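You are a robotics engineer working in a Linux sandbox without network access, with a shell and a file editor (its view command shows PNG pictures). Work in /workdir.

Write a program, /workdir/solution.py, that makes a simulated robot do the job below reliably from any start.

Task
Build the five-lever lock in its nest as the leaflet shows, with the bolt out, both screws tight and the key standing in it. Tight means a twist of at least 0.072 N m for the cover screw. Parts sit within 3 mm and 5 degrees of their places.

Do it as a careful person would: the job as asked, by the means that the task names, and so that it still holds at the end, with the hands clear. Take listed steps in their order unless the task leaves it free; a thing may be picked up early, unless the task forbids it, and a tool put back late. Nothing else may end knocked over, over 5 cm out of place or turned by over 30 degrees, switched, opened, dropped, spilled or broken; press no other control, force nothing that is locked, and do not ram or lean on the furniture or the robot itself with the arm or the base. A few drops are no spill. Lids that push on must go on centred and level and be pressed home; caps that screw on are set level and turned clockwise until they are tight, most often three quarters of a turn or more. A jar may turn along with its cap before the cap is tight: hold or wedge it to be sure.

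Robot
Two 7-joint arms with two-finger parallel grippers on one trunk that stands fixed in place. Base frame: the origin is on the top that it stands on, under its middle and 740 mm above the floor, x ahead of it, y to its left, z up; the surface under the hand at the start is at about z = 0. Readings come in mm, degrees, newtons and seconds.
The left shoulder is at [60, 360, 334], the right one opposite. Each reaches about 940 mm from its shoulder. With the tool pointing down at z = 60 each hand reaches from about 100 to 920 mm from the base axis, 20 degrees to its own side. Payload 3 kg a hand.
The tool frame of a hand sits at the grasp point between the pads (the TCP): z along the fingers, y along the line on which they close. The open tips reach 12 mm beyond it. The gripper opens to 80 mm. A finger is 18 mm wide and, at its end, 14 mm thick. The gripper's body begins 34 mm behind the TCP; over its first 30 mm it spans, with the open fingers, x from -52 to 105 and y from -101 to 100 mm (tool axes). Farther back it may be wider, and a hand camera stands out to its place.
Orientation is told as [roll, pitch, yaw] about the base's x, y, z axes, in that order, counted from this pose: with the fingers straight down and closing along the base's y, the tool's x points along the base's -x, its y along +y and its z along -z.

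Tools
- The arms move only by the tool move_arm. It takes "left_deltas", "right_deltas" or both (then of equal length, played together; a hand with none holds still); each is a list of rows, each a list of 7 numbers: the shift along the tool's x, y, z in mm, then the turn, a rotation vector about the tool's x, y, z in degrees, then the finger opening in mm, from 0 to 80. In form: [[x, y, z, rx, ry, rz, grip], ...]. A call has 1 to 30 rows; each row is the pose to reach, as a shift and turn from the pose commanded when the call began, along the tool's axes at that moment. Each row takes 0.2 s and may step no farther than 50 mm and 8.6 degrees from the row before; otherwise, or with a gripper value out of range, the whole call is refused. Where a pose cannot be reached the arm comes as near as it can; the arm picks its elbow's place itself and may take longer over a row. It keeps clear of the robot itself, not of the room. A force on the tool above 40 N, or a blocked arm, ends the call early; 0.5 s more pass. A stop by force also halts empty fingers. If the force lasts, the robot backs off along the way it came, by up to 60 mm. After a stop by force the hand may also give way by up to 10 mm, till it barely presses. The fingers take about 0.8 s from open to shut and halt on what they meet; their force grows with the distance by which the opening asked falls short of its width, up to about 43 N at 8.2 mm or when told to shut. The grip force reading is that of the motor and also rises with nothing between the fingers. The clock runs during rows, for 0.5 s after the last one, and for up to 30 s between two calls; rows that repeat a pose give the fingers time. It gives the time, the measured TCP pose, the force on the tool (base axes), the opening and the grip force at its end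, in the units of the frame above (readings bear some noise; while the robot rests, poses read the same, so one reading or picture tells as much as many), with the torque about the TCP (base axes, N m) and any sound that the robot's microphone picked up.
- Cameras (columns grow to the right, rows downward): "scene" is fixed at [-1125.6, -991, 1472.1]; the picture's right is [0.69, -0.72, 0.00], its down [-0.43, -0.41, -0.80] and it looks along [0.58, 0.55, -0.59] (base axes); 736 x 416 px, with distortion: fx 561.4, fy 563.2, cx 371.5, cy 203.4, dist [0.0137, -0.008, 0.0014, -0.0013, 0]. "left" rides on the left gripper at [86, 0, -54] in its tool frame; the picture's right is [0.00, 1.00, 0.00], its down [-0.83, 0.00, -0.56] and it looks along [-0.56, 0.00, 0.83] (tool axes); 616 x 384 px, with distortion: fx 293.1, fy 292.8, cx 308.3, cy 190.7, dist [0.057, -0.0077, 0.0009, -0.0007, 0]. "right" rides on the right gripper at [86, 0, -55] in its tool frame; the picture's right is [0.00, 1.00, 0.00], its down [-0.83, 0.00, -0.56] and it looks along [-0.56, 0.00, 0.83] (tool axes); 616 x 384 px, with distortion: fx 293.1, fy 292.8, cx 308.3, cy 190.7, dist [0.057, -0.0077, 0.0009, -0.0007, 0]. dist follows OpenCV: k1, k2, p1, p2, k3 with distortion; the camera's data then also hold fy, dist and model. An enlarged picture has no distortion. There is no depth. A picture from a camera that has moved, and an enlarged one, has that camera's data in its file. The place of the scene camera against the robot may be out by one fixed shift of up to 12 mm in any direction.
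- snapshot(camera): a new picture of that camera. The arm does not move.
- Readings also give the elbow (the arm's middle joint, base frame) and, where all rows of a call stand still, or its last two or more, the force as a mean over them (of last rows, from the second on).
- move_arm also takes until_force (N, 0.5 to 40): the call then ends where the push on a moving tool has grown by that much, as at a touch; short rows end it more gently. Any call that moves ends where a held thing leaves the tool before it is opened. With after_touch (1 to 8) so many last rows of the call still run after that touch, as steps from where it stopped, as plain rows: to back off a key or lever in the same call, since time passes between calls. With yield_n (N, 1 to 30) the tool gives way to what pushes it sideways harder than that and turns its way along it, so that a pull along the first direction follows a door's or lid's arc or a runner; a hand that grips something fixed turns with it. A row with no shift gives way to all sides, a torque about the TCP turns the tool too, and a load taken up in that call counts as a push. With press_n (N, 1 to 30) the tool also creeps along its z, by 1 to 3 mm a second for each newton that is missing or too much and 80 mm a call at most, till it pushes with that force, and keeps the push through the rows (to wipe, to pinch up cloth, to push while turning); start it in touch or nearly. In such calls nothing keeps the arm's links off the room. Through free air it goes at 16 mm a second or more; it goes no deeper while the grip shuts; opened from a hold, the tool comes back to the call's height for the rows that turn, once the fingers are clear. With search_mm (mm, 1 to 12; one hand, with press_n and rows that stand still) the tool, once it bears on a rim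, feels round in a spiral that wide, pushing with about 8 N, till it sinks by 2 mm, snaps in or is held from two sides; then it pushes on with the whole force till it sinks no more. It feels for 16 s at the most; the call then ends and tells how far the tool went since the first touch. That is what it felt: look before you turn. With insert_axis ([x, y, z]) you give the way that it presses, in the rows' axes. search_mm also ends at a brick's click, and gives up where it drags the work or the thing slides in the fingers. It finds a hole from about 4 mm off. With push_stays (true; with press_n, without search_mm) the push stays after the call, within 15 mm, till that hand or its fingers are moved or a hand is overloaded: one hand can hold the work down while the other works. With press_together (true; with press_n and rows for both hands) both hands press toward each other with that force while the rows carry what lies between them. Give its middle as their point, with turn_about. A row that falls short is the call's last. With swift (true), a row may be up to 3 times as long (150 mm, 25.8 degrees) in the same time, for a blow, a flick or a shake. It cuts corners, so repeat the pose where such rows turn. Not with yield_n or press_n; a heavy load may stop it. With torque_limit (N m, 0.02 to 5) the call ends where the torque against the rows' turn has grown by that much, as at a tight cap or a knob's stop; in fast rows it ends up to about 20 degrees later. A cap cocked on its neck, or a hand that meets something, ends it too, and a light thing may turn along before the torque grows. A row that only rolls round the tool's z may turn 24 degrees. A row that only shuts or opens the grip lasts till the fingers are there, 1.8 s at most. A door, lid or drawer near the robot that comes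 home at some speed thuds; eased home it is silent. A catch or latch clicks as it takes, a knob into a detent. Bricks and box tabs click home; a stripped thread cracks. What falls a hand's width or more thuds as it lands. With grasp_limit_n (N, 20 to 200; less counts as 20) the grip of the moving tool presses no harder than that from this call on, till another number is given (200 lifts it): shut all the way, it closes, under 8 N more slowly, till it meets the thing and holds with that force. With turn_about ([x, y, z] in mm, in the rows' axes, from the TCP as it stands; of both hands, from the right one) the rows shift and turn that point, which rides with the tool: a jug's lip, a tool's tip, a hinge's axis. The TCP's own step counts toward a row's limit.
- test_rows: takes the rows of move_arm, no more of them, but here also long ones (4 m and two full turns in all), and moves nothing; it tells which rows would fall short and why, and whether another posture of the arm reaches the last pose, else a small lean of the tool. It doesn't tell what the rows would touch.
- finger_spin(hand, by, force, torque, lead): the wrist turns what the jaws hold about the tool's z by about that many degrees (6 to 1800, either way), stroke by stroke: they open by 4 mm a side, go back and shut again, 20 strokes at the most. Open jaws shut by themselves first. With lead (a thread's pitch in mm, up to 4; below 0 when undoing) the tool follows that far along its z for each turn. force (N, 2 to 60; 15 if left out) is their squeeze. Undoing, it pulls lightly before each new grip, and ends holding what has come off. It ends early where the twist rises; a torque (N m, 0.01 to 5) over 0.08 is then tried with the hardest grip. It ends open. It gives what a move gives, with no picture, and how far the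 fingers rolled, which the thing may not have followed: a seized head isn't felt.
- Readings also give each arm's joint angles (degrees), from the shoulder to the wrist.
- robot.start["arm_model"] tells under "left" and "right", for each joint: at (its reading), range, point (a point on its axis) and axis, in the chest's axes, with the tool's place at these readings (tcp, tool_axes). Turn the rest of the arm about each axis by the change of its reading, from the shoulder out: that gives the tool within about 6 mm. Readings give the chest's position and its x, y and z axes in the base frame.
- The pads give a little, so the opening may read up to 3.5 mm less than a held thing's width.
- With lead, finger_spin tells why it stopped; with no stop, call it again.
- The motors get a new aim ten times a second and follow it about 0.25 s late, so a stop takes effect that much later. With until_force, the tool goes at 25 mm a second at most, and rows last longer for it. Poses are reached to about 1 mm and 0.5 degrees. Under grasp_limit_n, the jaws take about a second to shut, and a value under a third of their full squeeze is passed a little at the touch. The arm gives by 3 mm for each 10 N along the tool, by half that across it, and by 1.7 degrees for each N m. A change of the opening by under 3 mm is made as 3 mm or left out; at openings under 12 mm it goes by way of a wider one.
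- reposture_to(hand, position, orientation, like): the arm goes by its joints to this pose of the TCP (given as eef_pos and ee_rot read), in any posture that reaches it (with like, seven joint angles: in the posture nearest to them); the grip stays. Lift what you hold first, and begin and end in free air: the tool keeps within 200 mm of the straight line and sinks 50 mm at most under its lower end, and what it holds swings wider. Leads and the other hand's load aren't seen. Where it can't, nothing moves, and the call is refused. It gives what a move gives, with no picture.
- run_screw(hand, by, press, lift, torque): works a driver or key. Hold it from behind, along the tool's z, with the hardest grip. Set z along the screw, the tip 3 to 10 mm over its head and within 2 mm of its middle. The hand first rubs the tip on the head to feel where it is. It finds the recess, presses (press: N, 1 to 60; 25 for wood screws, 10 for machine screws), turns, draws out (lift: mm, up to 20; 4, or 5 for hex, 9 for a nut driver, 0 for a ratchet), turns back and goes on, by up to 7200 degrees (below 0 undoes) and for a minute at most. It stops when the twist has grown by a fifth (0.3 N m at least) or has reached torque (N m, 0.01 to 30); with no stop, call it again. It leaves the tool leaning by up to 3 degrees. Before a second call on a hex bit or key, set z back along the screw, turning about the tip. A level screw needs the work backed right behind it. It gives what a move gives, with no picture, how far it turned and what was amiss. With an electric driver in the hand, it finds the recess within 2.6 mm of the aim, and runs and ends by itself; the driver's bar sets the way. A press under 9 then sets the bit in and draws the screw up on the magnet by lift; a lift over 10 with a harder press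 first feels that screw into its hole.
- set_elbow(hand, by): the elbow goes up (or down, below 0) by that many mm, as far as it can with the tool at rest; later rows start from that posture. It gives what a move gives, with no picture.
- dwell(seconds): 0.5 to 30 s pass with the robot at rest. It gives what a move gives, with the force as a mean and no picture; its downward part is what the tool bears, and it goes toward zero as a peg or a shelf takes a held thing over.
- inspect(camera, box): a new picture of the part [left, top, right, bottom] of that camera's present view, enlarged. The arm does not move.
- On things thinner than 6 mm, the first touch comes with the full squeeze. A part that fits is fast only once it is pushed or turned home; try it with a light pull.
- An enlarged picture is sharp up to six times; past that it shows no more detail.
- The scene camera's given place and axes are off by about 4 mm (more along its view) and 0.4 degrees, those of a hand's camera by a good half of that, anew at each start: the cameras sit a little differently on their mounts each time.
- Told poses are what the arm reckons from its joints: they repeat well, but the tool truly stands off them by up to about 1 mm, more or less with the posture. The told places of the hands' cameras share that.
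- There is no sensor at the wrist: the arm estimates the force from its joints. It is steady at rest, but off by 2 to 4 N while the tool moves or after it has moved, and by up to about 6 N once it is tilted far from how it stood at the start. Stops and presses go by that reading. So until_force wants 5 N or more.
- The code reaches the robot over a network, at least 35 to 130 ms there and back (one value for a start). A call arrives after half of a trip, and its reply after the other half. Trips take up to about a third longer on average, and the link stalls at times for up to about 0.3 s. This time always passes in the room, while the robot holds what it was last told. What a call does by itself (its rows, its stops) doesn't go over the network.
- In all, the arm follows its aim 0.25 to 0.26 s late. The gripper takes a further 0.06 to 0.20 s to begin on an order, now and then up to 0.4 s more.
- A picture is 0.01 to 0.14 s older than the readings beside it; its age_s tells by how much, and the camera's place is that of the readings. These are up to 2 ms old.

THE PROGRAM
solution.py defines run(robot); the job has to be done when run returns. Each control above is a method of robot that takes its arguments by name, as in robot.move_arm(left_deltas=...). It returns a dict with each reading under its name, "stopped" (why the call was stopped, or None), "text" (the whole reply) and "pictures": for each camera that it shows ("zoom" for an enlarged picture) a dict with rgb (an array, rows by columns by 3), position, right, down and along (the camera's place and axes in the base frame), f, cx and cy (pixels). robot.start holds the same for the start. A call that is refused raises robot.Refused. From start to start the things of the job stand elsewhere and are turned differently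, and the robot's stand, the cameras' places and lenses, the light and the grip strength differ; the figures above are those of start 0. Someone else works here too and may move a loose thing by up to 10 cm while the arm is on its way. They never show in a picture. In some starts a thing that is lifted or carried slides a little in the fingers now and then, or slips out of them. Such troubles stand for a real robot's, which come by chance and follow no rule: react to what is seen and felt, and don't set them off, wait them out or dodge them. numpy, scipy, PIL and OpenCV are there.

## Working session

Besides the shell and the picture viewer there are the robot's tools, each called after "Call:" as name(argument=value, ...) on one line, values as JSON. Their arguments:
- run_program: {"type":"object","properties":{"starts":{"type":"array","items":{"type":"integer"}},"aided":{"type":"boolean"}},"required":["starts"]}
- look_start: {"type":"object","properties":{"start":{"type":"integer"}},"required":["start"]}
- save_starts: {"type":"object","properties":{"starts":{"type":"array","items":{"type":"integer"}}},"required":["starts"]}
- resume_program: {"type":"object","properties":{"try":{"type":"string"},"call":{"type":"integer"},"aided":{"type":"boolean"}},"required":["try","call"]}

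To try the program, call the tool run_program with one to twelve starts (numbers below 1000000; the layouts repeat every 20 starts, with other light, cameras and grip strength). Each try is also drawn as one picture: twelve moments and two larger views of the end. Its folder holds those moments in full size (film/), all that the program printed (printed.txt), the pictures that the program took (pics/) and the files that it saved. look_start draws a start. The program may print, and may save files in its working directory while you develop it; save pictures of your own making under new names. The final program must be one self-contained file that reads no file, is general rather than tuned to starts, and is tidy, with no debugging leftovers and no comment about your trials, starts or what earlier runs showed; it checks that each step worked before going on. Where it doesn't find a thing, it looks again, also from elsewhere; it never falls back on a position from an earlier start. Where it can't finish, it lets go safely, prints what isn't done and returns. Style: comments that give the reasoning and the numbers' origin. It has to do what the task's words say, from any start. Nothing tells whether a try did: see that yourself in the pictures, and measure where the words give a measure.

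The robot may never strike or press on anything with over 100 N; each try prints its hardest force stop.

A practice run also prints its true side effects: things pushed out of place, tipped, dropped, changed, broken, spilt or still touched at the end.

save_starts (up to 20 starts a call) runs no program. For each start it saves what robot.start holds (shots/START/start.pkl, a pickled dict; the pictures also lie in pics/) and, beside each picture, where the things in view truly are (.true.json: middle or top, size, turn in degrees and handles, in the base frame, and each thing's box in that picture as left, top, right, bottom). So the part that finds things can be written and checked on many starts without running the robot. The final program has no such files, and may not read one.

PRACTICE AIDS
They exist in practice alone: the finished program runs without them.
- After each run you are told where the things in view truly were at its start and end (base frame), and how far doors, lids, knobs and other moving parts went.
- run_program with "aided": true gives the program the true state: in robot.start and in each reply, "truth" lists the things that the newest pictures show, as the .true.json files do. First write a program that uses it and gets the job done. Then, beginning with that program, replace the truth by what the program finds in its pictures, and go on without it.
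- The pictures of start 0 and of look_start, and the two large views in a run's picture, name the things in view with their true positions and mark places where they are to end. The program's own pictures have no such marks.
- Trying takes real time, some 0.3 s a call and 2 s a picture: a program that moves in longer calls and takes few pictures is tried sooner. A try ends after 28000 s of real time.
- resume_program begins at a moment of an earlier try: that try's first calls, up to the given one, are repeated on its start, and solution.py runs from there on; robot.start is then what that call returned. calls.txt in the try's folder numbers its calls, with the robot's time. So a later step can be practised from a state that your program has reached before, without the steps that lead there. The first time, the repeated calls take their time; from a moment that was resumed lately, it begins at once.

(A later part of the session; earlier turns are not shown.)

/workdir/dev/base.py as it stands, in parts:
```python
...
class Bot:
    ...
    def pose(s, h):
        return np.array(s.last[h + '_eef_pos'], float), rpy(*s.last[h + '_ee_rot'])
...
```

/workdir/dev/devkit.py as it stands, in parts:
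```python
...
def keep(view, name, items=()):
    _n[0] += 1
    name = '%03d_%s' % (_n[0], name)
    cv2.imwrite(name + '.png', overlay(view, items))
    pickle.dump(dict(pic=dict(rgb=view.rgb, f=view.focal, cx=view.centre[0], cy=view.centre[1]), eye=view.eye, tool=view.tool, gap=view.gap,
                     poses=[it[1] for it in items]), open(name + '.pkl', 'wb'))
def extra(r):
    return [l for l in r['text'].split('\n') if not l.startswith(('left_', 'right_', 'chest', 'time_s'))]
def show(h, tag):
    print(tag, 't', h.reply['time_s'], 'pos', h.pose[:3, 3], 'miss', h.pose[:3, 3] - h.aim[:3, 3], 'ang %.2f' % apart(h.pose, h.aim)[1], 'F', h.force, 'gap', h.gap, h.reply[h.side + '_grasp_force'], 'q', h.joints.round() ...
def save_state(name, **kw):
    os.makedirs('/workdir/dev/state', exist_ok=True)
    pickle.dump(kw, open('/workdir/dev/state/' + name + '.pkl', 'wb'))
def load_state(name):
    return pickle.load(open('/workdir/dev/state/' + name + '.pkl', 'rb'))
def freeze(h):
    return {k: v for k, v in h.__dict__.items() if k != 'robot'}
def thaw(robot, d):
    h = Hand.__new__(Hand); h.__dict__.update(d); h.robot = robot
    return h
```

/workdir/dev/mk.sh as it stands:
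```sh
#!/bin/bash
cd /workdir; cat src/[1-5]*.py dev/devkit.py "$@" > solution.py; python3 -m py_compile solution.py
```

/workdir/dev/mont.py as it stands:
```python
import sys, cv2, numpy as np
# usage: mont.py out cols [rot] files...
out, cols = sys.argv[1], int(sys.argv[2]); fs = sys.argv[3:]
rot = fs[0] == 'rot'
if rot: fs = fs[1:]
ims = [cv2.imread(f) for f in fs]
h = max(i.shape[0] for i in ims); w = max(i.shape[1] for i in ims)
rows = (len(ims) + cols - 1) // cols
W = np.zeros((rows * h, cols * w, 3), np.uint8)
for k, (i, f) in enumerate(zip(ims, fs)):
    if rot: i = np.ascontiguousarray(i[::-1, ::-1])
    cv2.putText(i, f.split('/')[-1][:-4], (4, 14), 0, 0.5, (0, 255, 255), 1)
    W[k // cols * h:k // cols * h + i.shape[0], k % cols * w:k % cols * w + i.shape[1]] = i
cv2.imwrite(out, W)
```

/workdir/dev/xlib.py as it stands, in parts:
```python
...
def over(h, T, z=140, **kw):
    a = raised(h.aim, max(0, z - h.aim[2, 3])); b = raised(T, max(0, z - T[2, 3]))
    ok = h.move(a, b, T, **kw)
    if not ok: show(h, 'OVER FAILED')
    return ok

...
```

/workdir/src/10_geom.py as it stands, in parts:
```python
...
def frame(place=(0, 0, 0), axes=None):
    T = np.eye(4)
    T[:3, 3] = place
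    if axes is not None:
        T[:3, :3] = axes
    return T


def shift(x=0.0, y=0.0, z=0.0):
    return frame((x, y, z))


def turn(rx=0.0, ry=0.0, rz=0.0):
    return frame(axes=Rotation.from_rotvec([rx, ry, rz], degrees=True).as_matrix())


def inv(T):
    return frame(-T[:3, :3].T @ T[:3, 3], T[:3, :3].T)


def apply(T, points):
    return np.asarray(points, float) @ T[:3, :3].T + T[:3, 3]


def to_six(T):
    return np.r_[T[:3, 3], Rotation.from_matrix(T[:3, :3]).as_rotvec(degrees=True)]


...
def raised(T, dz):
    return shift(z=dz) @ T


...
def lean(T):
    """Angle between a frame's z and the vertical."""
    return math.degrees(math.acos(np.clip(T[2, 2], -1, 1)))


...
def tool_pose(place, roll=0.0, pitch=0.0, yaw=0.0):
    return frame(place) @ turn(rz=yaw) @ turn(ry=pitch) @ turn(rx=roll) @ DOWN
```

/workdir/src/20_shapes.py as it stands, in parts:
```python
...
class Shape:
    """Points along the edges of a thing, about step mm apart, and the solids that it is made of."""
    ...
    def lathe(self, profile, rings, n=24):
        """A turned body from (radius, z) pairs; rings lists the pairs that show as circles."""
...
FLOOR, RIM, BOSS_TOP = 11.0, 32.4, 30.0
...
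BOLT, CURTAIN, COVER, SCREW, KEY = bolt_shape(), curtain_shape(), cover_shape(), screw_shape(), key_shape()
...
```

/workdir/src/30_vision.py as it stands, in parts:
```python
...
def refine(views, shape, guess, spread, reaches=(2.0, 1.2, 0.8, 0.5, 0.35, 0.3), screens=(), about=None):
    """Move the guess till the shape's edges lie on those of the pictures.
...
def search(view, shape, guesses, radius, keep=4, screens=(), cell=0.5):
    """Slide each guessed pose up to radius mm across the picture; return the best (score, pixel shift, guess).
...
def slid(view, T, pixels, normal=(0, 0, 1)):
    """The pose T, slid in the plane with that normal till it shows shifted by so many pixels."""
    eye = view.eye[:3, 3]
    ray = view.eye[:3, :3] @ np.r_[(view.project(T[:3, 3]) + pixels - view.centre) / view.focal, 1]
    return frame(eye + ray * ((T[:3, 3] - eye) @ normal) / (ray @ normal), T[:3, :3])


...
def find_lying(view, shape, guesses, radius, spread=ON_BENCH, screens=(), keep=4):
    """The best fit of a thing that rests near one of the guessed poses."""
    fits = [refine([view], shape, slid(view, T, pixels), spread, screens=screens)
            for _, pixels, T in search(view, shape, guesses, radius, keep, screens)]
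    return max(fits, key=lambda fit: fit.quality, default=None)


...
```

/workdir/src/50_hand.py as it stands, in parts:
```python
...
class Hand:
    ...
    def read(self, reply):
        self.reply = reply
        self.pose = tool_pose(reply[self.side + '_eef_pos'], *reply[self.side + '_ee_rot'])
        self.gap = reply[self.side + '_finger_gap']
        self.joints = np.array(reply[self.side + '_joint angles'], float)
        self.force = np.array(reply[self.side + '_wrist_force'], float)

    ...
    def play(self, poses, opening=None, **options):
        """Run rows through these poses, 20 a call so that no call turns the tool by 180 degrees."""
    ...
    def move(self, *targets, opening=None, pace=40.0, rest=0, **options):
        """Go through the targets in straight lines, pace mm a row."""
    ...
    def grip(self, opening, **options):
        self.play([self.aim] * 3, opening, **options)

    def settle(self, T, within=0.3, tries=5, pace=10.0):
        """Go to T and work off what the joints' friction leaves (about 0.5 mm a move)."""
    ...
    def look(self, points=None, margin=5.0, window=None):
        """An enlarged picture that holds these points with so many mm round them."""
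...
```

View /tmp/a.png

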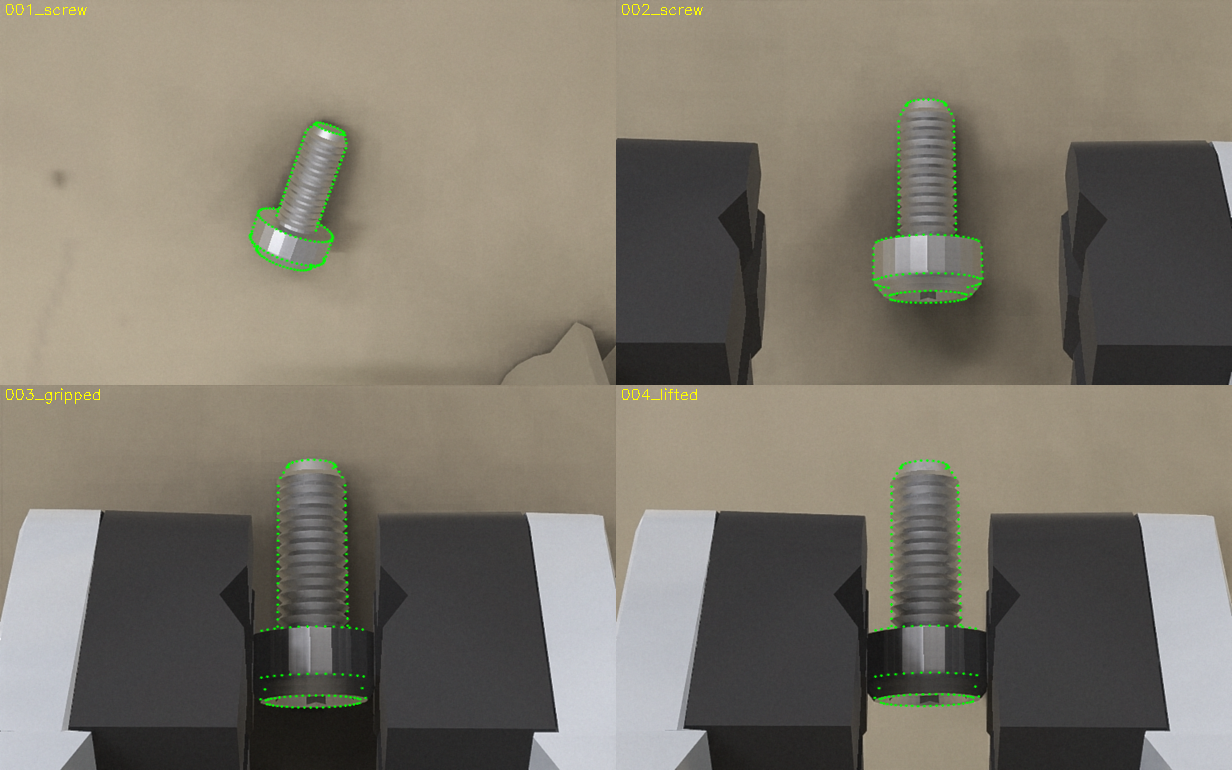

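```bash
cd /workdir; export OPENBLAS_NUM_THREADS=1
cat > dev/e5.py <<'E'

def run(robot):
    st = load_state('screw3'); R = thaw(robot, st['R']); L = thaw(robot, st['L']); case = st['case']; held = st['held']
    a = held[:3, 2]; pitch = -math.degrees(math.atan2(-a[0], -a[2])); print('pitch', pitch)
    def tool_for(tip, yaw=0):
        O = tool_pose((0, 0, 0), pitch=pitch, yaw=yaw)
        return frame(tip - apply(O @ held, (0, 0, -12))) @ O
    cover = case @ shift(z=BOSS_TOP)
    hole = apply(cover, (47, 31, 2.4))
    over(R, tool_for(hole + (0, 0, 35)), z=110); show(R, 'above')
    view = R.look(apply(cover, COVER.points), 5)
    f = refine([view], COVER, cover, (1, 1, .5, .3, .3, .5), screens=[(SCREW, view.tool @ held)]); keep(view, 'cover', [(COVER, f.pose)])
    print('cover in case', to_six(inv(case) @ f.pose), f.quality); cover = f.pose
    hole = apply(cover, (47, 31, 2.4))
    R.settle(tool_for(hole + (0, 0, 2.5)), within=0.4); show(R, 'above')
    view = R.look([hole], 14); keep(view, 'hole', [(COVER, cover), (SCREW, view.tool @ held, (0, 0, 255))])
    print('tip', apply(inv(cover) @ R.pose @ held, (0, 0, -12)))
    R.move(raised(R.aim, -9), pace=1.5, until_force=5); show(R, 'in')
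    print('tip', apply(inv(cover) @ R.pose @ held, (0, 0, -12)))
    view = R.look([hole], 14); keep(view, 'hole', [(COVER, cover), (SCREW, view.tool @ held, (0, 0, 255))])
    R.grip(18); show(R, 'open')
    view = R.look([hole], 14); keep(view, 'released', [])
    R.move(raised(R.aim, 25), pace=8)
    R.move(tool_pose(hole + (0, 0, 40)))
    view = R.look([hole + (0, 0, 5)], 14)
    S = frame(hole + (0, 0, 8))
    f = find_lying(view, SCREW, [S], 3, spread=(1, 1, 1.5, 4, 4, .1)); keep(view, 'standing', [(SCREW, f.pose)])
    print('screw', to_six(inv(cover) @ f.pose), lean(f.pose), f.quality)
    save_state('stand3', R=freeze(R), L=freeze(L), case=case, cover=cover, S=f.pose)
E
dev/mk.sh dev/xlib.py dev/e5.py
```

```text
(no output)
```

Call:
resume_program(try="015_start3", call=80)

```text
start 3: the program ran to its end; ended at 126 s after 14 calls; force stops 0; side effects: none; picture: runs/016_start3/film.png
truly, at the start (base frame, mm): deadbolt middle [382.0, -194.0, 9.0], turned -128.0 degrees; red-dot lever middle [310.0, 298.0, 13.0], turned 2.0 degrees; green-dot lever middle [310.0, 468.0, 13.0], turned -3.0 degrees; white-dot lever middle [310.0, 241.0, 13.0], turned 1.0 degrees; blue-dot lever middle [310.0, 413.0, 13.0], turned -1.0 degrees; black-dot lever middle [310.0, 354.0, 13.0], turned 3.0 degrees; keyhole curtain middle [323.0, -31.0, 9.0], turned -118.0 degrees; lock cover middle [172.0, -69.0, 7.0], turned -131.0 degrees; lever key middle [266.0, -273.0, 41.0], turned -90.0 degrees; cover screw middle [205.0, 99.0, 4.0], turned -148.0 degrees; cover screw middle [292.0, -64.0, 4.0], turned 162.0 degrees; leaflet middle [536.0, 337.0, 133.0], turned -87.0 degrees; yellow screwdriver middle [577.0, -5.0, 15.0], turned -90.0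 degrees; stock carton middle [650.0, -340.0, 45.0], turned -95.0 degrees; lock case middle [303.0, 98.0, 20.0], turned -90.0 degrees
truly, at the end (base frame, mm): deadbolt middle [382.0, -194.0, 9.0], turned -128.0 degrees; red-dot lever middle [310.0, 298.0, 13.0], turned 2.0 degrees; green-dot lever middle [310.0, 468.0, 13.0], turned -3.0 degrees; white-dot lever middle [310.0, 241.0, 13.0], turned 1.0 degrees; blue-dot lever middle [310.0, 413.0, 13.0], turned -1.0 degrees; black-dot lever middle [310.0, 354.0, 13.0], turned 3.0 degrees; keyhole curtain middle [323.0, -31.0, 9.0], turned -118.0 degrees; lock cover middle [303.0, 97.0, 37.0], turned -90.0 degrees; cover screw middle [205.0, 99.0, 4.0], turned -148.0 degrees; cover screw middle [334.0, 51.0, 33.0], turned -174.0 degrees; lock case middle [303.0, 98.0, 20.0], turned -90.0 degrees; leaflet middle [536.0, 337.0, 133.0], turned -87.0 degrees; yellow screwdriver middle [577.0, -5.0, 15.0], turned -90.0 degrees
pitch -27.377244975723055
above t 115.8 pos [324.7  49.3  83. ] miss [ 0.81 -1.7  -3.35] ang 0.64 F [-1.2  0.7  2. ] gap 8.3 17.9 q [104  24 -45 143 -46  11 108] None ["right joints allow a turn about the tool's z of: [80.0, -330.0]"]
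cover in case [ 0.36  0.33 30.31  0.59 -0.13 -0.15] 0.76998067
above t 119.5 pos [324.1  50.8  54.4] miss [ 0.65 -1.01 -3.79] ang 0.64 F [-1.6 -0.5 -0.4] gap 8.3 18.4 q [108  32 -46 143 -34   5 102] None ["right joints allow a turn about the tool's z of: [80.0, -340.0]"]
tip [46.91 30.89  4.64]
in t 121.4 pos [324.5  50.9  48. ] miss [0. 0. 0.] ang 0.00 F [-0.2  0.3  0.4] gap 8.3 18.1 q [107  33 -46 142 -34   4 102] stopped in row 6 (right hand): the force on the tool changed by as much as was asked; the commanded pose now lies on the row's line, as far along as the tool got ["right joints allow a turn about the tool's z of: [80.0, -340.0]", "stopped in row 6 (right hand): the force on the tool changed by as much as was asked; the commanded pose now lies on the row's line, as far along as the tool got"]
tip [46.79 31.26 -1.75]
open t 122.8 pos [323.6  50.5  48. ] miss [-0.9 -0.4  0. ] ang 0.00 F [-0.8  0.2 -0.5] gap 18.4 0.0 q [107  33 -46 143 -34   4 102] None ["right joints allow a turn about the tool's z of: [80.0, -340.0]"]
screw [46.85 28.47  9.29 -2.75  4.02 90.28] 3.7709980001547456 0.73396945
```

```bash
cd /workdir; python3 dev/mont.py /tmp/a.png 2 runs/016_start3/00[1-5]*.png; tail -1 runs/016_start3/calls.txt
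```

```text
94 125.7 s inspect
```

View /tmp/a.png

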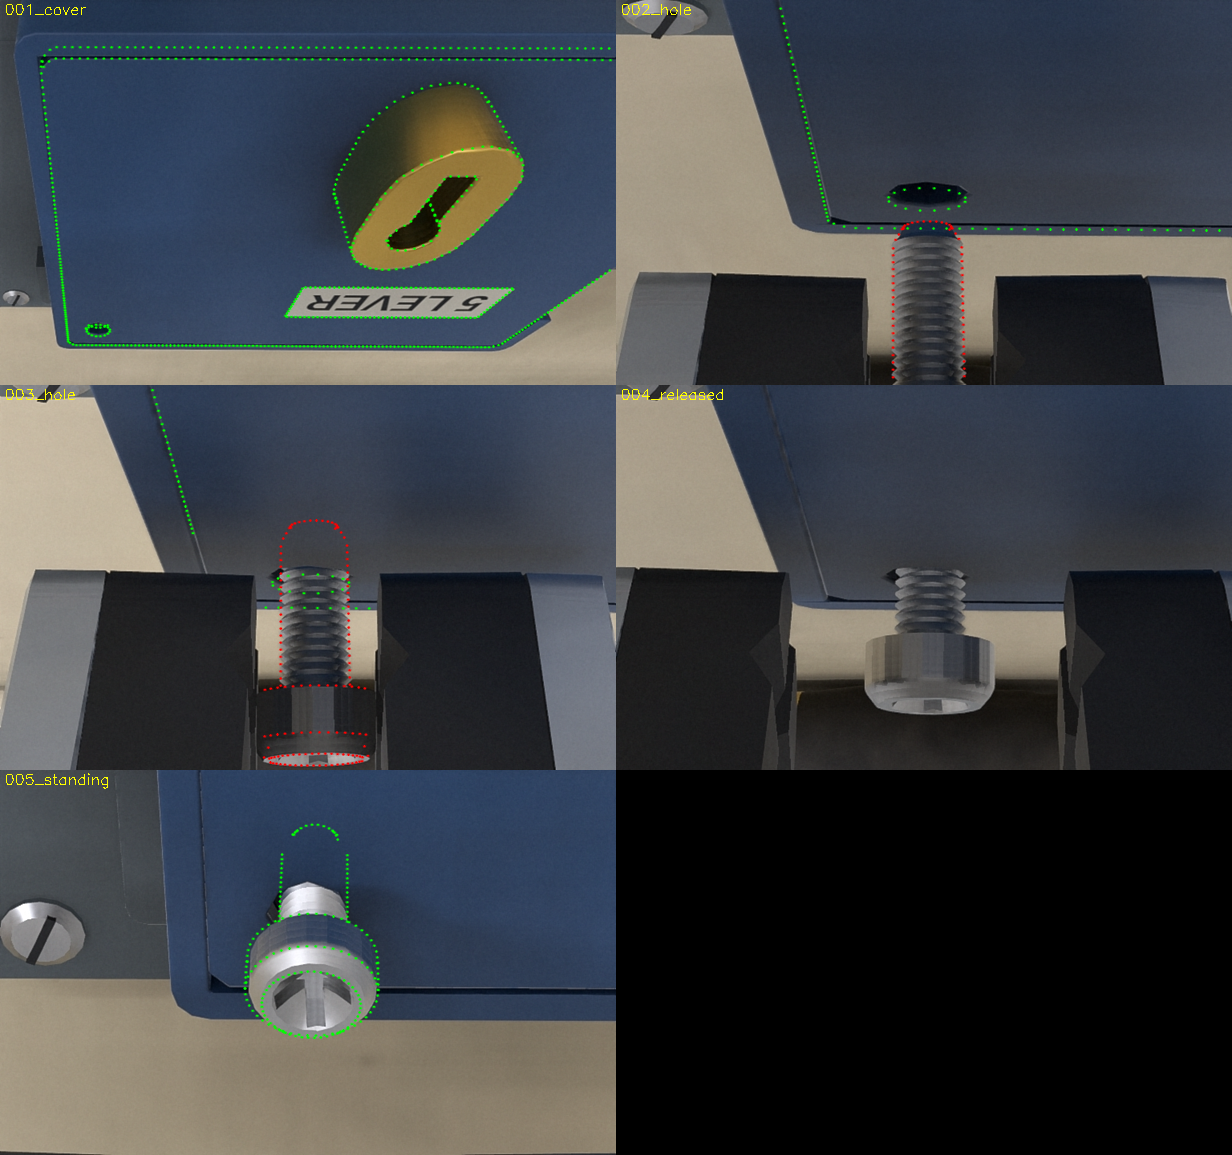

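```bash
cd /workdir; export OPENBLAS_NUM_THREADS=1
cat > dev/e6.py <<'E'

def run(robot):
    st = load_state('stand3'); R = thaw(robot, st['R']); L = thaw(robot, st['L']); case = st['case']; cover = st['cover']
    hole = apply(case, (47, 31, 32.4))
    HEAD = Shape(0.5); HEAD.lathe([(4.6, 0), (4.6, 3.0), (3.4, 4.2)], [0, 1, 2])
    def head(guess, name):
        view = R.look([hole + (0, 0, 5)], 14)
        S = frame(hole + (0, 0, guess))
        s, px, T = search(view, HEAD, [S], 4, cell=0.25)[0]
        f = refine([view], HEAD, slid(view, T, px, (1, 0, 0)), (.3, .3, 1.5, 2, 2, .1), reaches=(1, .6, .4, .3, .2)); keep(view, name, [(HEAD, f.pose)])
        print('head', f.pose[:3, 3] - hole, lean(f.pose), f.quality)
        return f.pose[:3, 3]
    p = head(4.6, 'head')
    R.settle(tool_pose(p + (0, 0, 12.3)), within=0.4); show(R, 'at')
    p = head(4.6, 'head')
    R.grip(16, grasp_limit_n=200)
    for i in range(4):
        R.read(robot.finger_spin(hand='right', by=900, force=15, torque=0.12, lead=0.8)); R.aim = R.pose; R.opening = R.gap
        show(R, 'spun'); print(R.reply['right_ft_torque'])
        p = head(max(0, p[2] - hole[2] - 2), 'head')
    R.move(raised(R.aim, 30), opening=20)
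    head(0, 'end')
E
dev/mk.sh dev/xlib.py dev/e6.py
```

```text
(no output)
```

Call:
resume_program(try="016_start3", call=94)

```text
start 3: the program ran to its end; ended at 360 s after 15 calls; force stops 0; side effects: none; picture: runs/017_start3/film.png
truly, at the start (base frame, mm): deadbolt middle [382.0, -194.0, 9.0], turned -128.0 degrees; red-dot lever middle [310.0, 298.0, 13.0], turned 2.0 degrees; green-dot lever middle [310.0, 468.0, 13.0], turned -3.0 degrees; white-dot lever middle [310.0, 241.0, 13.0], turned 1.0 degrees; blue-dot lever middle [310.0, 413.0, 13.0], turned -1.0 degrees; black-dot lever middle [310.0, 354.0, 13.0], turned 3.0 degrees; keyhole curtain middle [323.0, -31.0, 9.0], turned -118.0 degrees; lock cover middle [172.0, -69.0, 7.0], turned -131.0 degrees; lever key middle [266.0, -273.0, 41.0], turned -90.0 degrees; cover screw middle [205.0, 99.0, 4.0], turned -148.0 degrees; cover screw middle [292.0, -64.0, 4.0], turned 162.0 degrees; leaflet middle [536.0, 337.0, 133.0], turned -87.0 degrees; yellow screwdriver middle [577.0, -5.0, 15.0], turned -90.0 degrees; stock carton middle [650.0, -340.0, 45.0], turned -95.0 degrees; lock case middle [303.0, 98.0, 20.0], turned -90.0 degrees
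truly, at the end (base frame, mm): deadbolt middle [382.0, -194.0, 9.0], turned -128.0 degrees; red-dot lever middle [310.0, 298.0, 13.0], turned 2.0 degrees; green-dot lever middle [310.0, 468.0, 13.0], turned -3.0 degrees; white-dot lever middle [310.0, 241.0, 13.0], turned 1.0 degrees; blue-dot lever middle [310.0, 413.0, 13.0], turned -1.0 degrees; black-dot lever middle [310.0, 354.0, 13.0], turned 3.0 degrees; keyhole curtain middle [323.0, -31.0, 9.0], turned -118.0 degrees; lock cover middle [303.0, 97.0, 37.0], turned -90.0 degrees; cover screw middle [205.0, 99.0, 4.0], turned -148.0 degrees; cover screw middle [334.0, 51.0, 28.0], turned 162.0 degrees; lock case middle [303.0, 98.0, 20.0], turned -90.0 degrees; leaflet middle [536.0, 337.0, 133.0], turned -87.0 degrees; yellow screwdriver middle [577.0, -5.0, 15.0], turned -90.0 degrees
head [ 0.   -0.22  5.02] 0.6720693427354671 0.8696648
at t 127.7 pos [334.1  50.5  50.3] miss [-0.32 -0.31  0.84] ang 0.25 F [-1.8 -0.3  1.1] gap 18.4 0.1 q [ 61  23  -4 137   4  20  54] None ["right joints allow a turn about the tool's z of: [100.0, -310.0]"]
head [-0.   -0.18  5.09] 0.7321934672613365 0.84689087
spun t 185.8 pos [334.8  50.8  49.1] miss [0. 0. 0.] ang 0.00 F [-0.8 -1.1  0. ] gap 15.5 0.0 q [ 61  24  -4 137   5  20  55] None ['fingers rolled: 900.0', 'strokes: 6']
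[0.14, -0.06, -0.08]
head [ 0.03 -0.16  3.35] 0.3262585351927531 0.81517893
spun t 244.1 pos [333.8  50.8  46.9] miss [0. 0. 0.] ang 0.00 F [-0.7 -0.2 -0.2] gap 14.6 0.0 q [ 62  24  -5 136   6  21  56] None ['fingers rolled: 900.0', 'strokes: 6']
[0.09, -0.08, 0.06]
head [ 0.01 -0.04  1.58] 0.8529332389138752 0.8469429
spun t 292.2 pos [335.   51.   46.3] miss [0. 0. 0.] ang 0.00 F [-2.1  0.6 -1.2] gap 14.6 0.1 q [ 63  24  -6 136   7  22  54] the twist at the wrist rose to the torque asked for ['fingers rolled: 506.0', 'strokes: 5', 'stopped: the twist at the wrist rose to the torque asked for']
[-0.03, -0.28, -0.05]
head [ 0.02 -0.03  0.47] 1.144433806460045 0.8342282
spun t 359.0 pos [335.2  51.3  46.1] miss [0. 0. 0.] ang 0.00 F [-1.9 -0.2  0.5] gap 14.8 0.0 q [ 42  25  12 135 -12  23  19] None ['fingers rolled: 673.0', 'strokes: 8']
[0.06, -0.25, -0.02]
head [0.06 0.01 0.64] 0.3706382600279648 0.81803113
head [-0.03  0.07  0.88] 1.5789921296209244 0.8734803
```

```bash
cd /workdir; cat runs/017_start3/printed.txt; python3 dev/mont.py /tmp/a.png 2 runs/017_start3/00[1-7]*.png; tail -1 runs/017_start3/calls.txt
```

```text
head [ 0.   -0.22  5.02] 0.6720693427354671 0.8696648
at t 127.7 pos [334.1  50.5  50.3] miss [-0.32 -0.31  0.84] ang 0.25 F [-1.8 -0.3  1.1] gap 18.4 0.1 q [ 61  23  -4 137   4  20  54] None ["right joints allow a turn about the tool's z of: [100.0, -310.0]"]
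head [-0.   -0.18  5.09] 0.7321934672613365 0.84689087
spun t 185.8 pos [334.8  50.8  49.1] miss [0. 0. 0.] ang 0.00 F [-0.8 -1.1  0. ] gap 15.5 0.0 q [ 61  24  -4 137   5  20  55] None ['fingers rolled: 900.0', 'strokes: 6']
[0.14, -0.06, -0.08]
head [ 0.03 -0.16  3.35] 0.3262585351927531 0.81517893
spun t 244.1 pos [333.8  50.8  46.9] miss [0. 0. 0.] ang 0.00 F [-0.7 -0.2 -0.2] gap 14.6 0.0 q [ 62  24  -5 136   6  21  56] None ['fingers rolled: 900.0', 'strokes: 6']
[0.09, -0.08, 0.06]
head [ 0.01 -0.04  1.58] 0.8529332389138752 0.8469429
spun t 292.2 pos [335.   51.   46.3] miss [0. 0. 0.] ang 0.00 F [-2.1  0.6 -1.2] gap 14.6 0.1 q [ 63  24  -6 136   7  22  54] the twist at the wrist rose to the torque asked for ['fingers rolled: 506.0', 'strokes: 5', 'stopped: the twist at the wrist rose to the torque asked for']
[-0.03, -0.28, -0.05]
head [ 0.02 -0.03  0.47] 1.144433806460045 0.8342282
spun t 359.0 pos [335.2  51.3  46.1] miss [0. 0. 0.] ang 0.00 F [-1.9 -0.2  0.5] gap 14.8 0.0 q [ 42  25  12 135 -12  23  19] None ['fingers rolled: 673.0', 'strokes: 8']
[0.06, -0.25, -0.02]
head [0.06 0.01 0.64] 0.3706382600279648 0.81803113
head [-0.03  0.07  0.88] 1.5789921296209244 0.8734803
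109 359.9 s inspect
```

View /tmp/a.png

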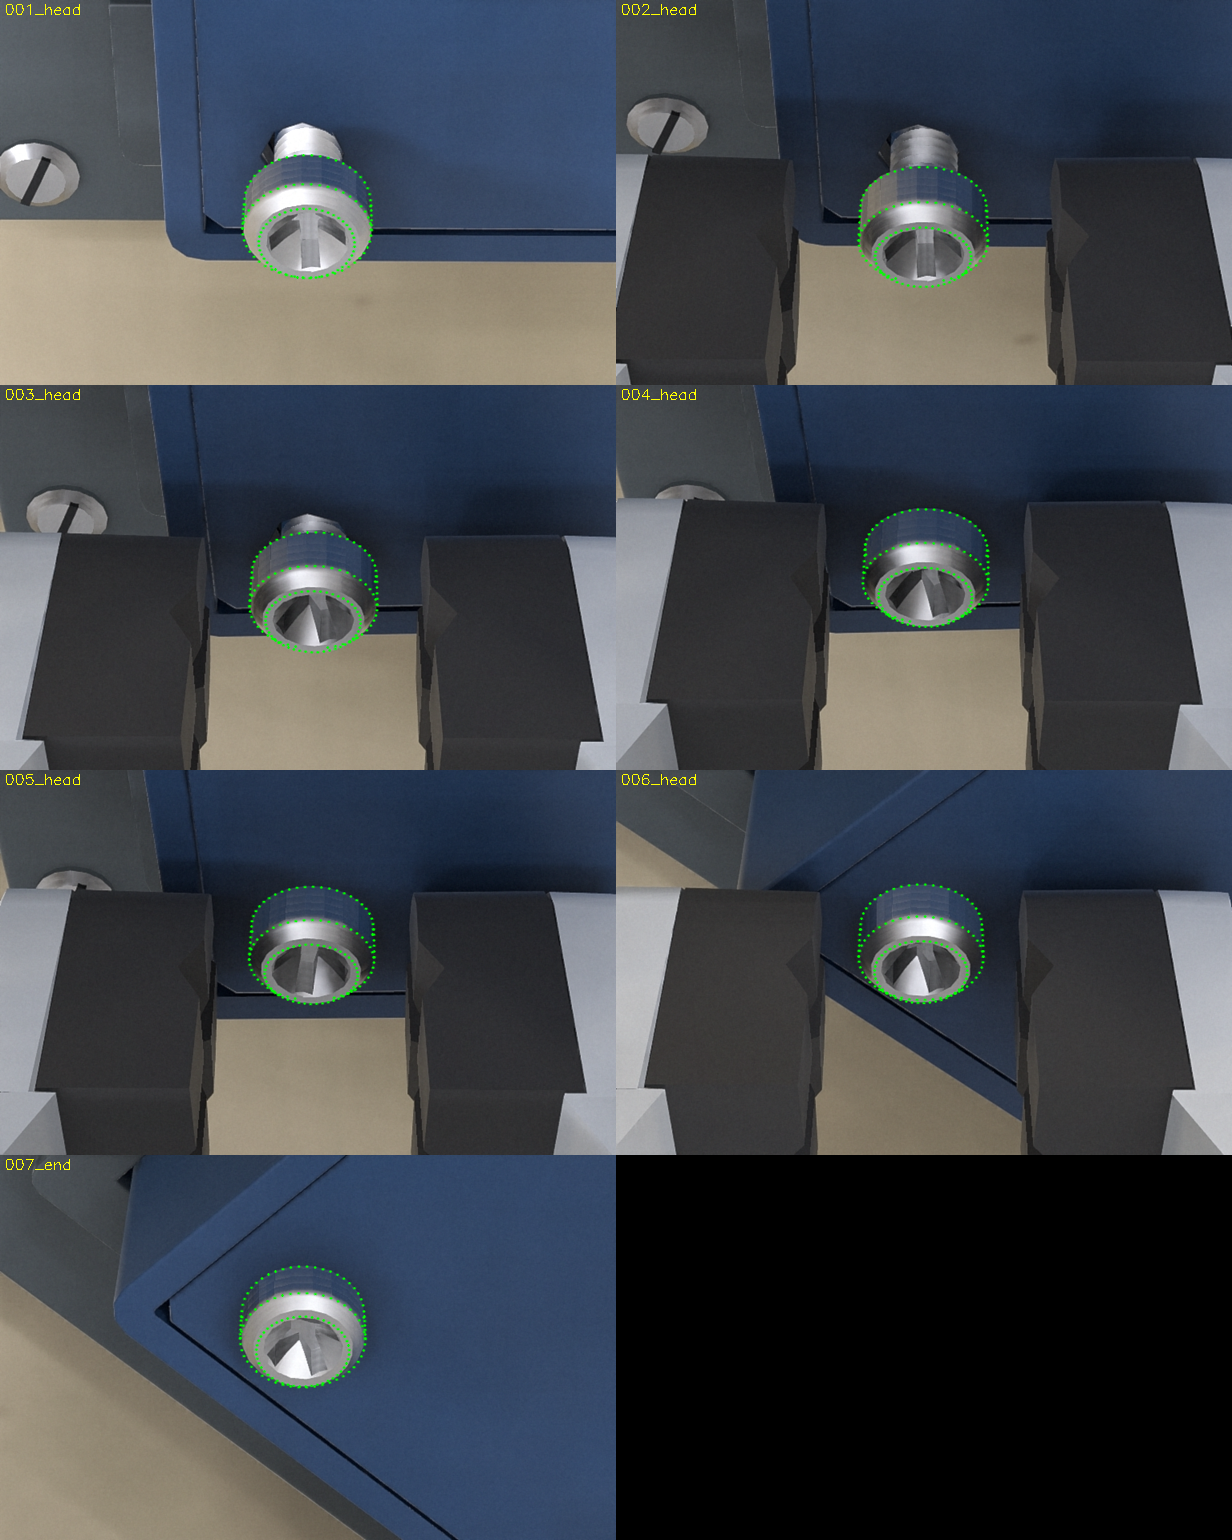

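```bash
cd /workdir; export OPENBLAS_NUM_THREADS=1
cat > dev/e6.py <<'E'

def run(robot):
    st = load_state('stand3'); R = thaw(robot, st['R']); L = thaw(robot, st['L']); case = st['case']; cover = st['cover']
    R.read(robot.dwell(seconds=0.5)); R.aim = R.pose
    hole = apply(case, (47, 31, 32.4))
    R.move(tool_pose(hole + (0, 0, 25)), opening=16)
    R.settle(tool_pose(hole + (0, 0, 15)), within=0.4)
    R.move(raised(R.aim, -5), pace=1, until_force=5); show(R, 'touch')
    R.settle(tool_pose((*hole[:2], R.pose[2, 3] + 0.8)), within=0.4); show(R, 'at')
    A = R.aim
    keep(R.look([hole + (0, 0, 3)], 10), 'before')
    def sweep(angles):
        out = []
        for a in angles:
            R.move(A @ turn(rz=a), rest=2); out.append((a, to_six(inv(A) @ R.pose)[5], R.reply['right_ft_torque'][2]))
            e = [l for l in extra(R.reply) if 'allow' not in l]
            if e: print(a, e)
        print(np.array(out).T)
    print('free'); sweep([0, 4, 8, 12, 8, 4, 0, -4, -8, -4, 0])
    R.grip(0); show(R, 'grip')
    print('loosen'); sweep([0, -2, -4, -6, -8, -12, -16, -24, -32, -40, -56, -72, -90])
    keep(R.look([hole + (0, 0, 3)], 10), 'loose')
    print('tighten'); sweep([-80, -64, -48, -32, -24, -16, -8, 0, 8, 16, 24, 32, 40, 48, 56, 64, 72, 80])
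    keep(R.look([hole + (0, 0, 3)], 10), 'tight')
    R.grip(16); R.move(A)
    keep(R.look([hole + (0, 0, 3)], 10), 'after')
E
dev/mk.sh dev/xlib.py dev/e6.py
```

```text
(no output)
```

Call:
resume_program(try="017_start3", call=109)

```text
start 3: the program ran to its end; ended at 427 s after 59 calls; force stops 0; side effects: none; picture: runs/018_start3/film.png
truly, at the start (base frame, mm): deadbolt middle [382.0, -194.0, 9.0], turned -128.0 degrees; red-dot lever middle [310.0, 298.0, 13.0], turned 2.0 degrees; green-dot lever middle [310.0, 468.0, 13.0], turned -3.0 degrees; white-dot lever middle [310.0, 241.0, 13.0], turned 1.0 degrees; blue-dot lever middle [310.0, 413.0, 13.0], turned -1.0 degrees; black-dot lever middle [310.0, 354.0, 13.0], turned 3.0 degrees; keyhole curtain middle [323.0, -31.0, 9.0], turned -118.0 degrees; lock cover middle [172.0, -69.0, 7.0], turned -131.0 degrees; lever key middle [266.0, -273.0, 41.0], turned -90.0 degrees; cover screw middle [205.0, 99.0, 4.0], turned -148.0 degrees; cover screw middle [292.0, -64.0, 4.0], turned 162.0 degrees; leaflet middle [536.0, 337.0, 133.0], turned -87.0 degrees; yellow screwdriver middle [577.0, -5.0, 15.0], turned -90.0 degrees; stock carton middle [650.0, -340.0, 45.0], turned -95.0 degrees; lock case middle [303.0, 98.0, 20.0], turned -90.0 degrees
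truly, at the end (base frame, mm): red-dot lever middle [310.0, 298.0, 13.0], turned 2.0 degrees; green-dot lever middle [310.0, 468.0, 13.0], turned -3.0 degrees; white-dot lever middle [310.0, 241.0, 13.0], turned 1.0 degrees; blue-dot lever middle [310.0, 413.0, 13.0], turned -1.0 degrees; black-dot lever middle [310.0, 354.0, 13.0], turned 3.0 degrees; keyhole curtain middle [323.0, -31.0, 9.0], turned -118.0 degrees; lock cover middle [303.0, 98.0, 37.0], turned -90.0 degrees; cover screw middle [205.0, 99.0, 4.0], turned -148.0 degrees; cover screw middle [334.0, 51.0, 28.0], turned 161.0 degrees; lock case middle [303.0, 98.0, 20.0], turned -90.0 degrees; leaflet middle [536.0, 337.0, 133.0], turned -87.0 degrees; yellow screwdriver middle [577.0, -5.0, 15.0], turned -90.0 degrees
touch t 368.8 pos [333.7  50.5  45.1] miss [0. 0. 0.] ang 0.00 F [-2.7  0.4  0.5] gap 15.7 0.2 q [ 52  24   3 137  -5  19  60] stopped in row 5 (right hand): the force on the tool changed by as much as was asked; the commanded pose now lies on the row's line, as far along as the tool got ["right joints allow a turn about the tool's z of: [100.0, -310.0]", "stopped in row 5 (right hand): the force on the tool changed by as much as was asked; the commanded pose now lies on the row's line, as far along as the tool got"]
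at t 369.5 pos [334.1  50.8  46.1] miss [0.26 0.02 0.2 ] ang 0.32 F [-2.1  0.1  0. ] gap 15.7 0.1 q [ 52  24   4 137  -4  19  59] None ["right joints allow a turn about the tool's z of: [100.0, -310.0]"]
free
[[ 0.    4.    8.   12.    8.    4.    0.   -4.   -8.   -4.    0.  ]
 [-0.    4.1   8.   12.    8.    4.3   0.3  -3.8  -7.7  -4.   -0.1 ]
 [-0.01  0.09  0.    0.06  0.05 -0.03 -0.04 -0.11 -0.07 -0.04 -0.02]]
grip t 383.6 pos [334.2  51.   45.8] miss [ 0.36  0.22 -0.1 ] ang 0.30 F [-1.4  0.6 -1.1] gap 7.4 28.8 q [ 52  24   4 137  -4  19  59] None ["right joints allow a turn about the tool's z of: [100.0, -310.0]"]
loosen
[[  0.    -2.    -4.    -6.    -8.   -12.   -16.   -24.   -32.   -40.   -56.   -72.   -90.  ]
 [ -0.2   -1.7   -4.1   -6.    -7.8  -11.9  -15.7  -23.8  -31.9  -39.9  -55.7  -71.9  -89.8 ]
 [ -0.01  -0.09  -0.02  -0.03  -0.04   0.06  -0.06  -0.07   0.08   0.06  -0.03  -0.07  -0.01]]
tighten
[[-80.   -64.   -48.   -32.   -24.   -16.    -8.     0.     8.    16.    24.    32.    40.    48.    56.    64.    72.    80.  ]
 [-80.1  -63.8  -47.9  -32.1  -23.9  -16.2   -7.9    0.     8.    16.    23.9   31.9   40.2   48.1   56.1   64.2   72.2   80.3 ]
 [ -0.05  -0.01   0.     0.1    0.07   0.05  -0.01  -0.09  -0.11  -0.04   0.03  -0.09   0.04  -0.01  -0.01   0.06  -0.07  -0.13]]
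```

```bash
cd /workdir; python3 dev/mont.py /tmp/a.png 2 runs/018_start3/00[1-7]*.png; tail -1 runs/018_start3/calls.txt
```

```text
168 427.2 s inspect
```

View /tmp/a.png

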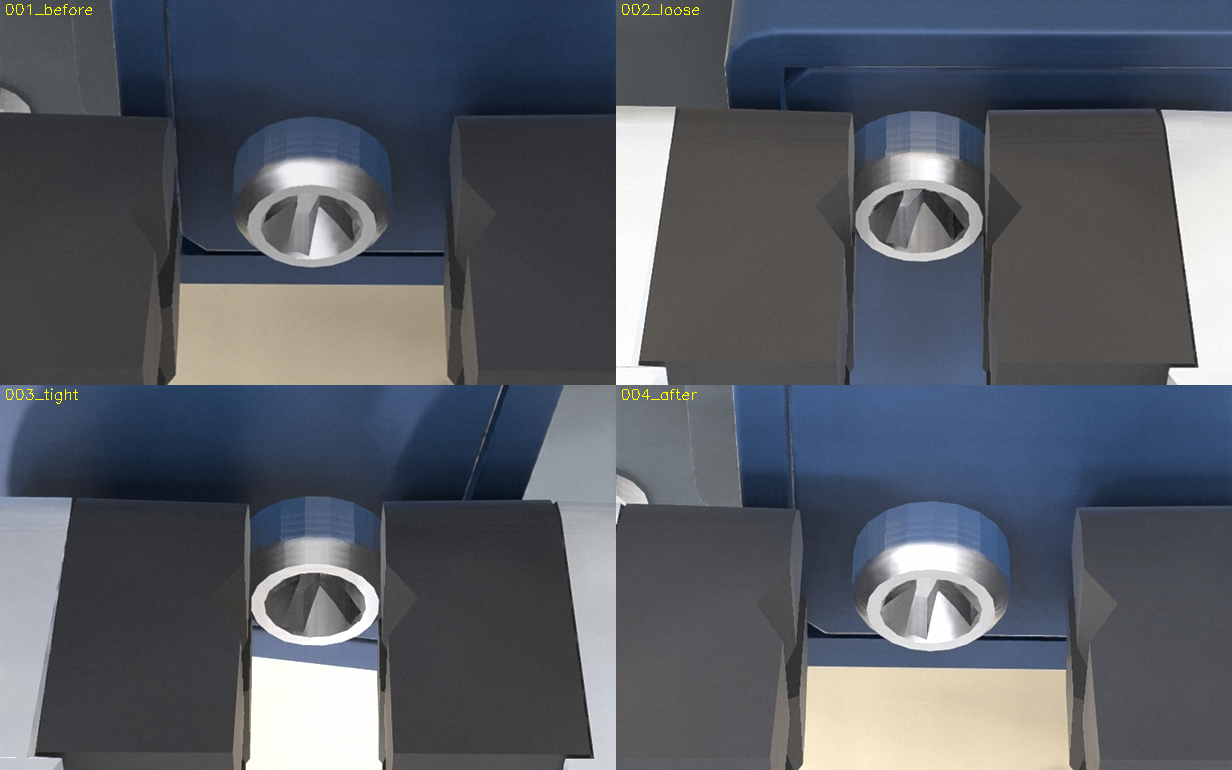

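```bash
cd /workdir; export OPENBLAS_NUM_THREADS=1
cat > dev/e6.py <<'E'

def run(robot):
    st = load_state('stand3'); R = thaw(robot, st['R']); L = thaw(robot, st['L']); case = st['case']; cover = st['cover']
    R.read(robot.dwell(seconds=0.5)); R.aim = R.pose
    hole = apply(case, (47, 31, 32.4))
    R.move(tool_pose(hole + (0, 0, 25)), opening=16)
    R.settle(tool_pose((*hole[:2], 45.6)), within=0.4); show(R, 'at')
    A = R.aim
    def pic(name):
        R.move(A); keep(R.look([hole + (0, 0, 3)], 10), name)
    def gauge(limit, grip, by=60):
        R.move(A); 
        if grip: R.grip(0)
        R.play([A @ turn(rz=a) for a in np.linspace(0, by, 16)[1:]], torque_limit=limit)
        r = (round(to_six(inv(A) @ R.pose)[5]), R.reply['right_ft_torque'][2], bool(R.reply['stopped']))
        e = [l for l in extra(R.reply) if 'allow' not in l and 'stopped' not in l]
        if grip: R.grip(16)
        return r, e
    for lim in (0.04, 0.07, 0.1):
        print('free', lim, [gauge(lim, False) for i in range(4)])
    pic('before')
    print('loosen', gauge(5, True, -40)); pic('loose40')
    for lim in (0.04, 0.07, 0.1, 0.13, 0.16, 0.2, 0.3):
        print('tighten', lim, gauge(lim, True)); pic('t%03d' % (lim * 100))
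E
dev/mk.sh dev/xlib.py dev/e6.py
```

```text
(no output)
```

Call:
resume_program(try="017_start3", call=109)

```text
start 3: the program ran to its end; ended at 465 s after 82 calls; force stops 0; side effects: none; picture: runs/019_start3/film.png
truly, at the start (base frame, mm): deadbolt middle [382.0, -194.0, 9.0], turned -128.0 degrees; red-dot lever middle [310.0, 298.0, 13.0], turned 2.0 degrees; green-dot lever middle [310.0, 468.0, 13.0], turned -3.0 degrees; white-dot lever middle [310.0, 241.0, 13.0], turned 1.0 degrees; blue-dot lever middle [310.0, 413.0, 13.0], turned -1.0 degrees; black-dot lever middle [310.0, 354.0, 13.0], turned 3.0 degrees; keyhole curtain middle [323.0, -31.0, 9.0], turned -118.0 degrees; lock cover middle [172.0, -69.0, 7.0], turned -131.0 degrees; lever key middle [266.0, -273.0, 41.0], turned -90.0 degrees; cover screw middle [205.0, 99.0, 4.0], turned -148.0 degrees; cover screw middle [292.0, -64.0, 4.0], turned 162.0 degrees; leaflet middle [536.0, 337.0, 133.0], turned -87.0 degrees; yellow screwdriver middle [577.0, -5.0, 15.0], turned -90.0 degrees; stock carton middle [650.0, -340.0, 45.0], turned -95.0 degrees; lock case middle [303.0, 98.0, 20.0], turned -90.0 degrees
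truly, at the end (base frame, mm): deadbolt middle [382.0, -194.0, 9.0], turned -128.0 degrees; red-dot lever middle [310.0, 298.0, 13.0], turned 2.0 degrees; green-dot lever middle [310.0, 468.0, 13.0], turned -3.0 degrees; white-dot lever middle [310.0, 241.0, 13.0], turned 1.0 degrees; blue-dot lever middle [310.0, 413.0, 13.0], turned -1.0 degrees; black-dot lever middle [310.0, 354.0, 13.0], turned 3.0 degrees; keyhole curtain middle [323.0, -31.0, 9.0], turned -118.0 degrees; lock cover middle [303.0, 98.0, 37.0], turned -90.0 degrees; cover screw middle [205.0, 99.0, 4.0], turned -148.0 degrees; cover screw middle [334.0, 51.0, 28.0], turned 159.0 degrees; lock case middle [303.0, 98.0, 20.0], turned -90.0 degrees; leaflet middle [536.0, 337.0, 133.0], turned -87.0 degrees; yellow screwdriver middle [577.0, -5.0, 15.0], turned -90.0 degrees
at t 367.4 pos [333.8  50.6  45.7] miss [-0.45 -0.46  0.31] ang 0.14 F [-2.   0.9  0.7] gap 15.7 0.0 q [ 52  24   4 137  -4  19  60] None ["right joints allow a turn about the tool's z of: [100.0, -310.0]"]
free 0.04 [((14, 0.08, True), []), ((2, -0.02, True), []), ((2, 0.1, True), []), ((2, -0.15, True), [])]
free 0.07 [((2, -0.07, True), []), ((5, -0.02, True), []), ((12, -0.01, True), []), ((4, 0.01, True), [])]
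free 0.1 [((14, -0.07, True), []), ((60, 0.01, False), []), ((4, -0.01, True), []), ((60, -0.01, False), [])]
loosen ((-40, 0.1, False), [])
tighten 0.04 ((0, 0.01, True), [])
tighten 0.07 ((12, 0.01, True), [])
tighten 0.1 ((5, 0.01, True), [])
tighten 0.13 ((43, 0.03, True), [])
tighten 0.16 ((45, -0.08, True), [])
tighten 0.2 ((60, 0.0, False), [])
tighten 0.3 ((60, 0.06, False), [])
```

```bash
cd /workdir; python3 - <<'E'
import cv2,glob,numpy as np
ims=[]
for f in sorted(glob.glob('runs/019_start3/0*.png')):
    i=cv2.imread(f)[60:330,170:450].copy(); cv2.putText(i,f.split('/')[-1],(4,14),0,.5,(0,255,255)); ims.append(i)
ims+=[0*ims[0]]*(-len(ims)%5)
cv2.imwrite('/tmp/a.png',np.vstack([np.hstack(ims[k:k+5]) for k in range(0,len(ims),5)]))
E
```

```text
(no output)
```

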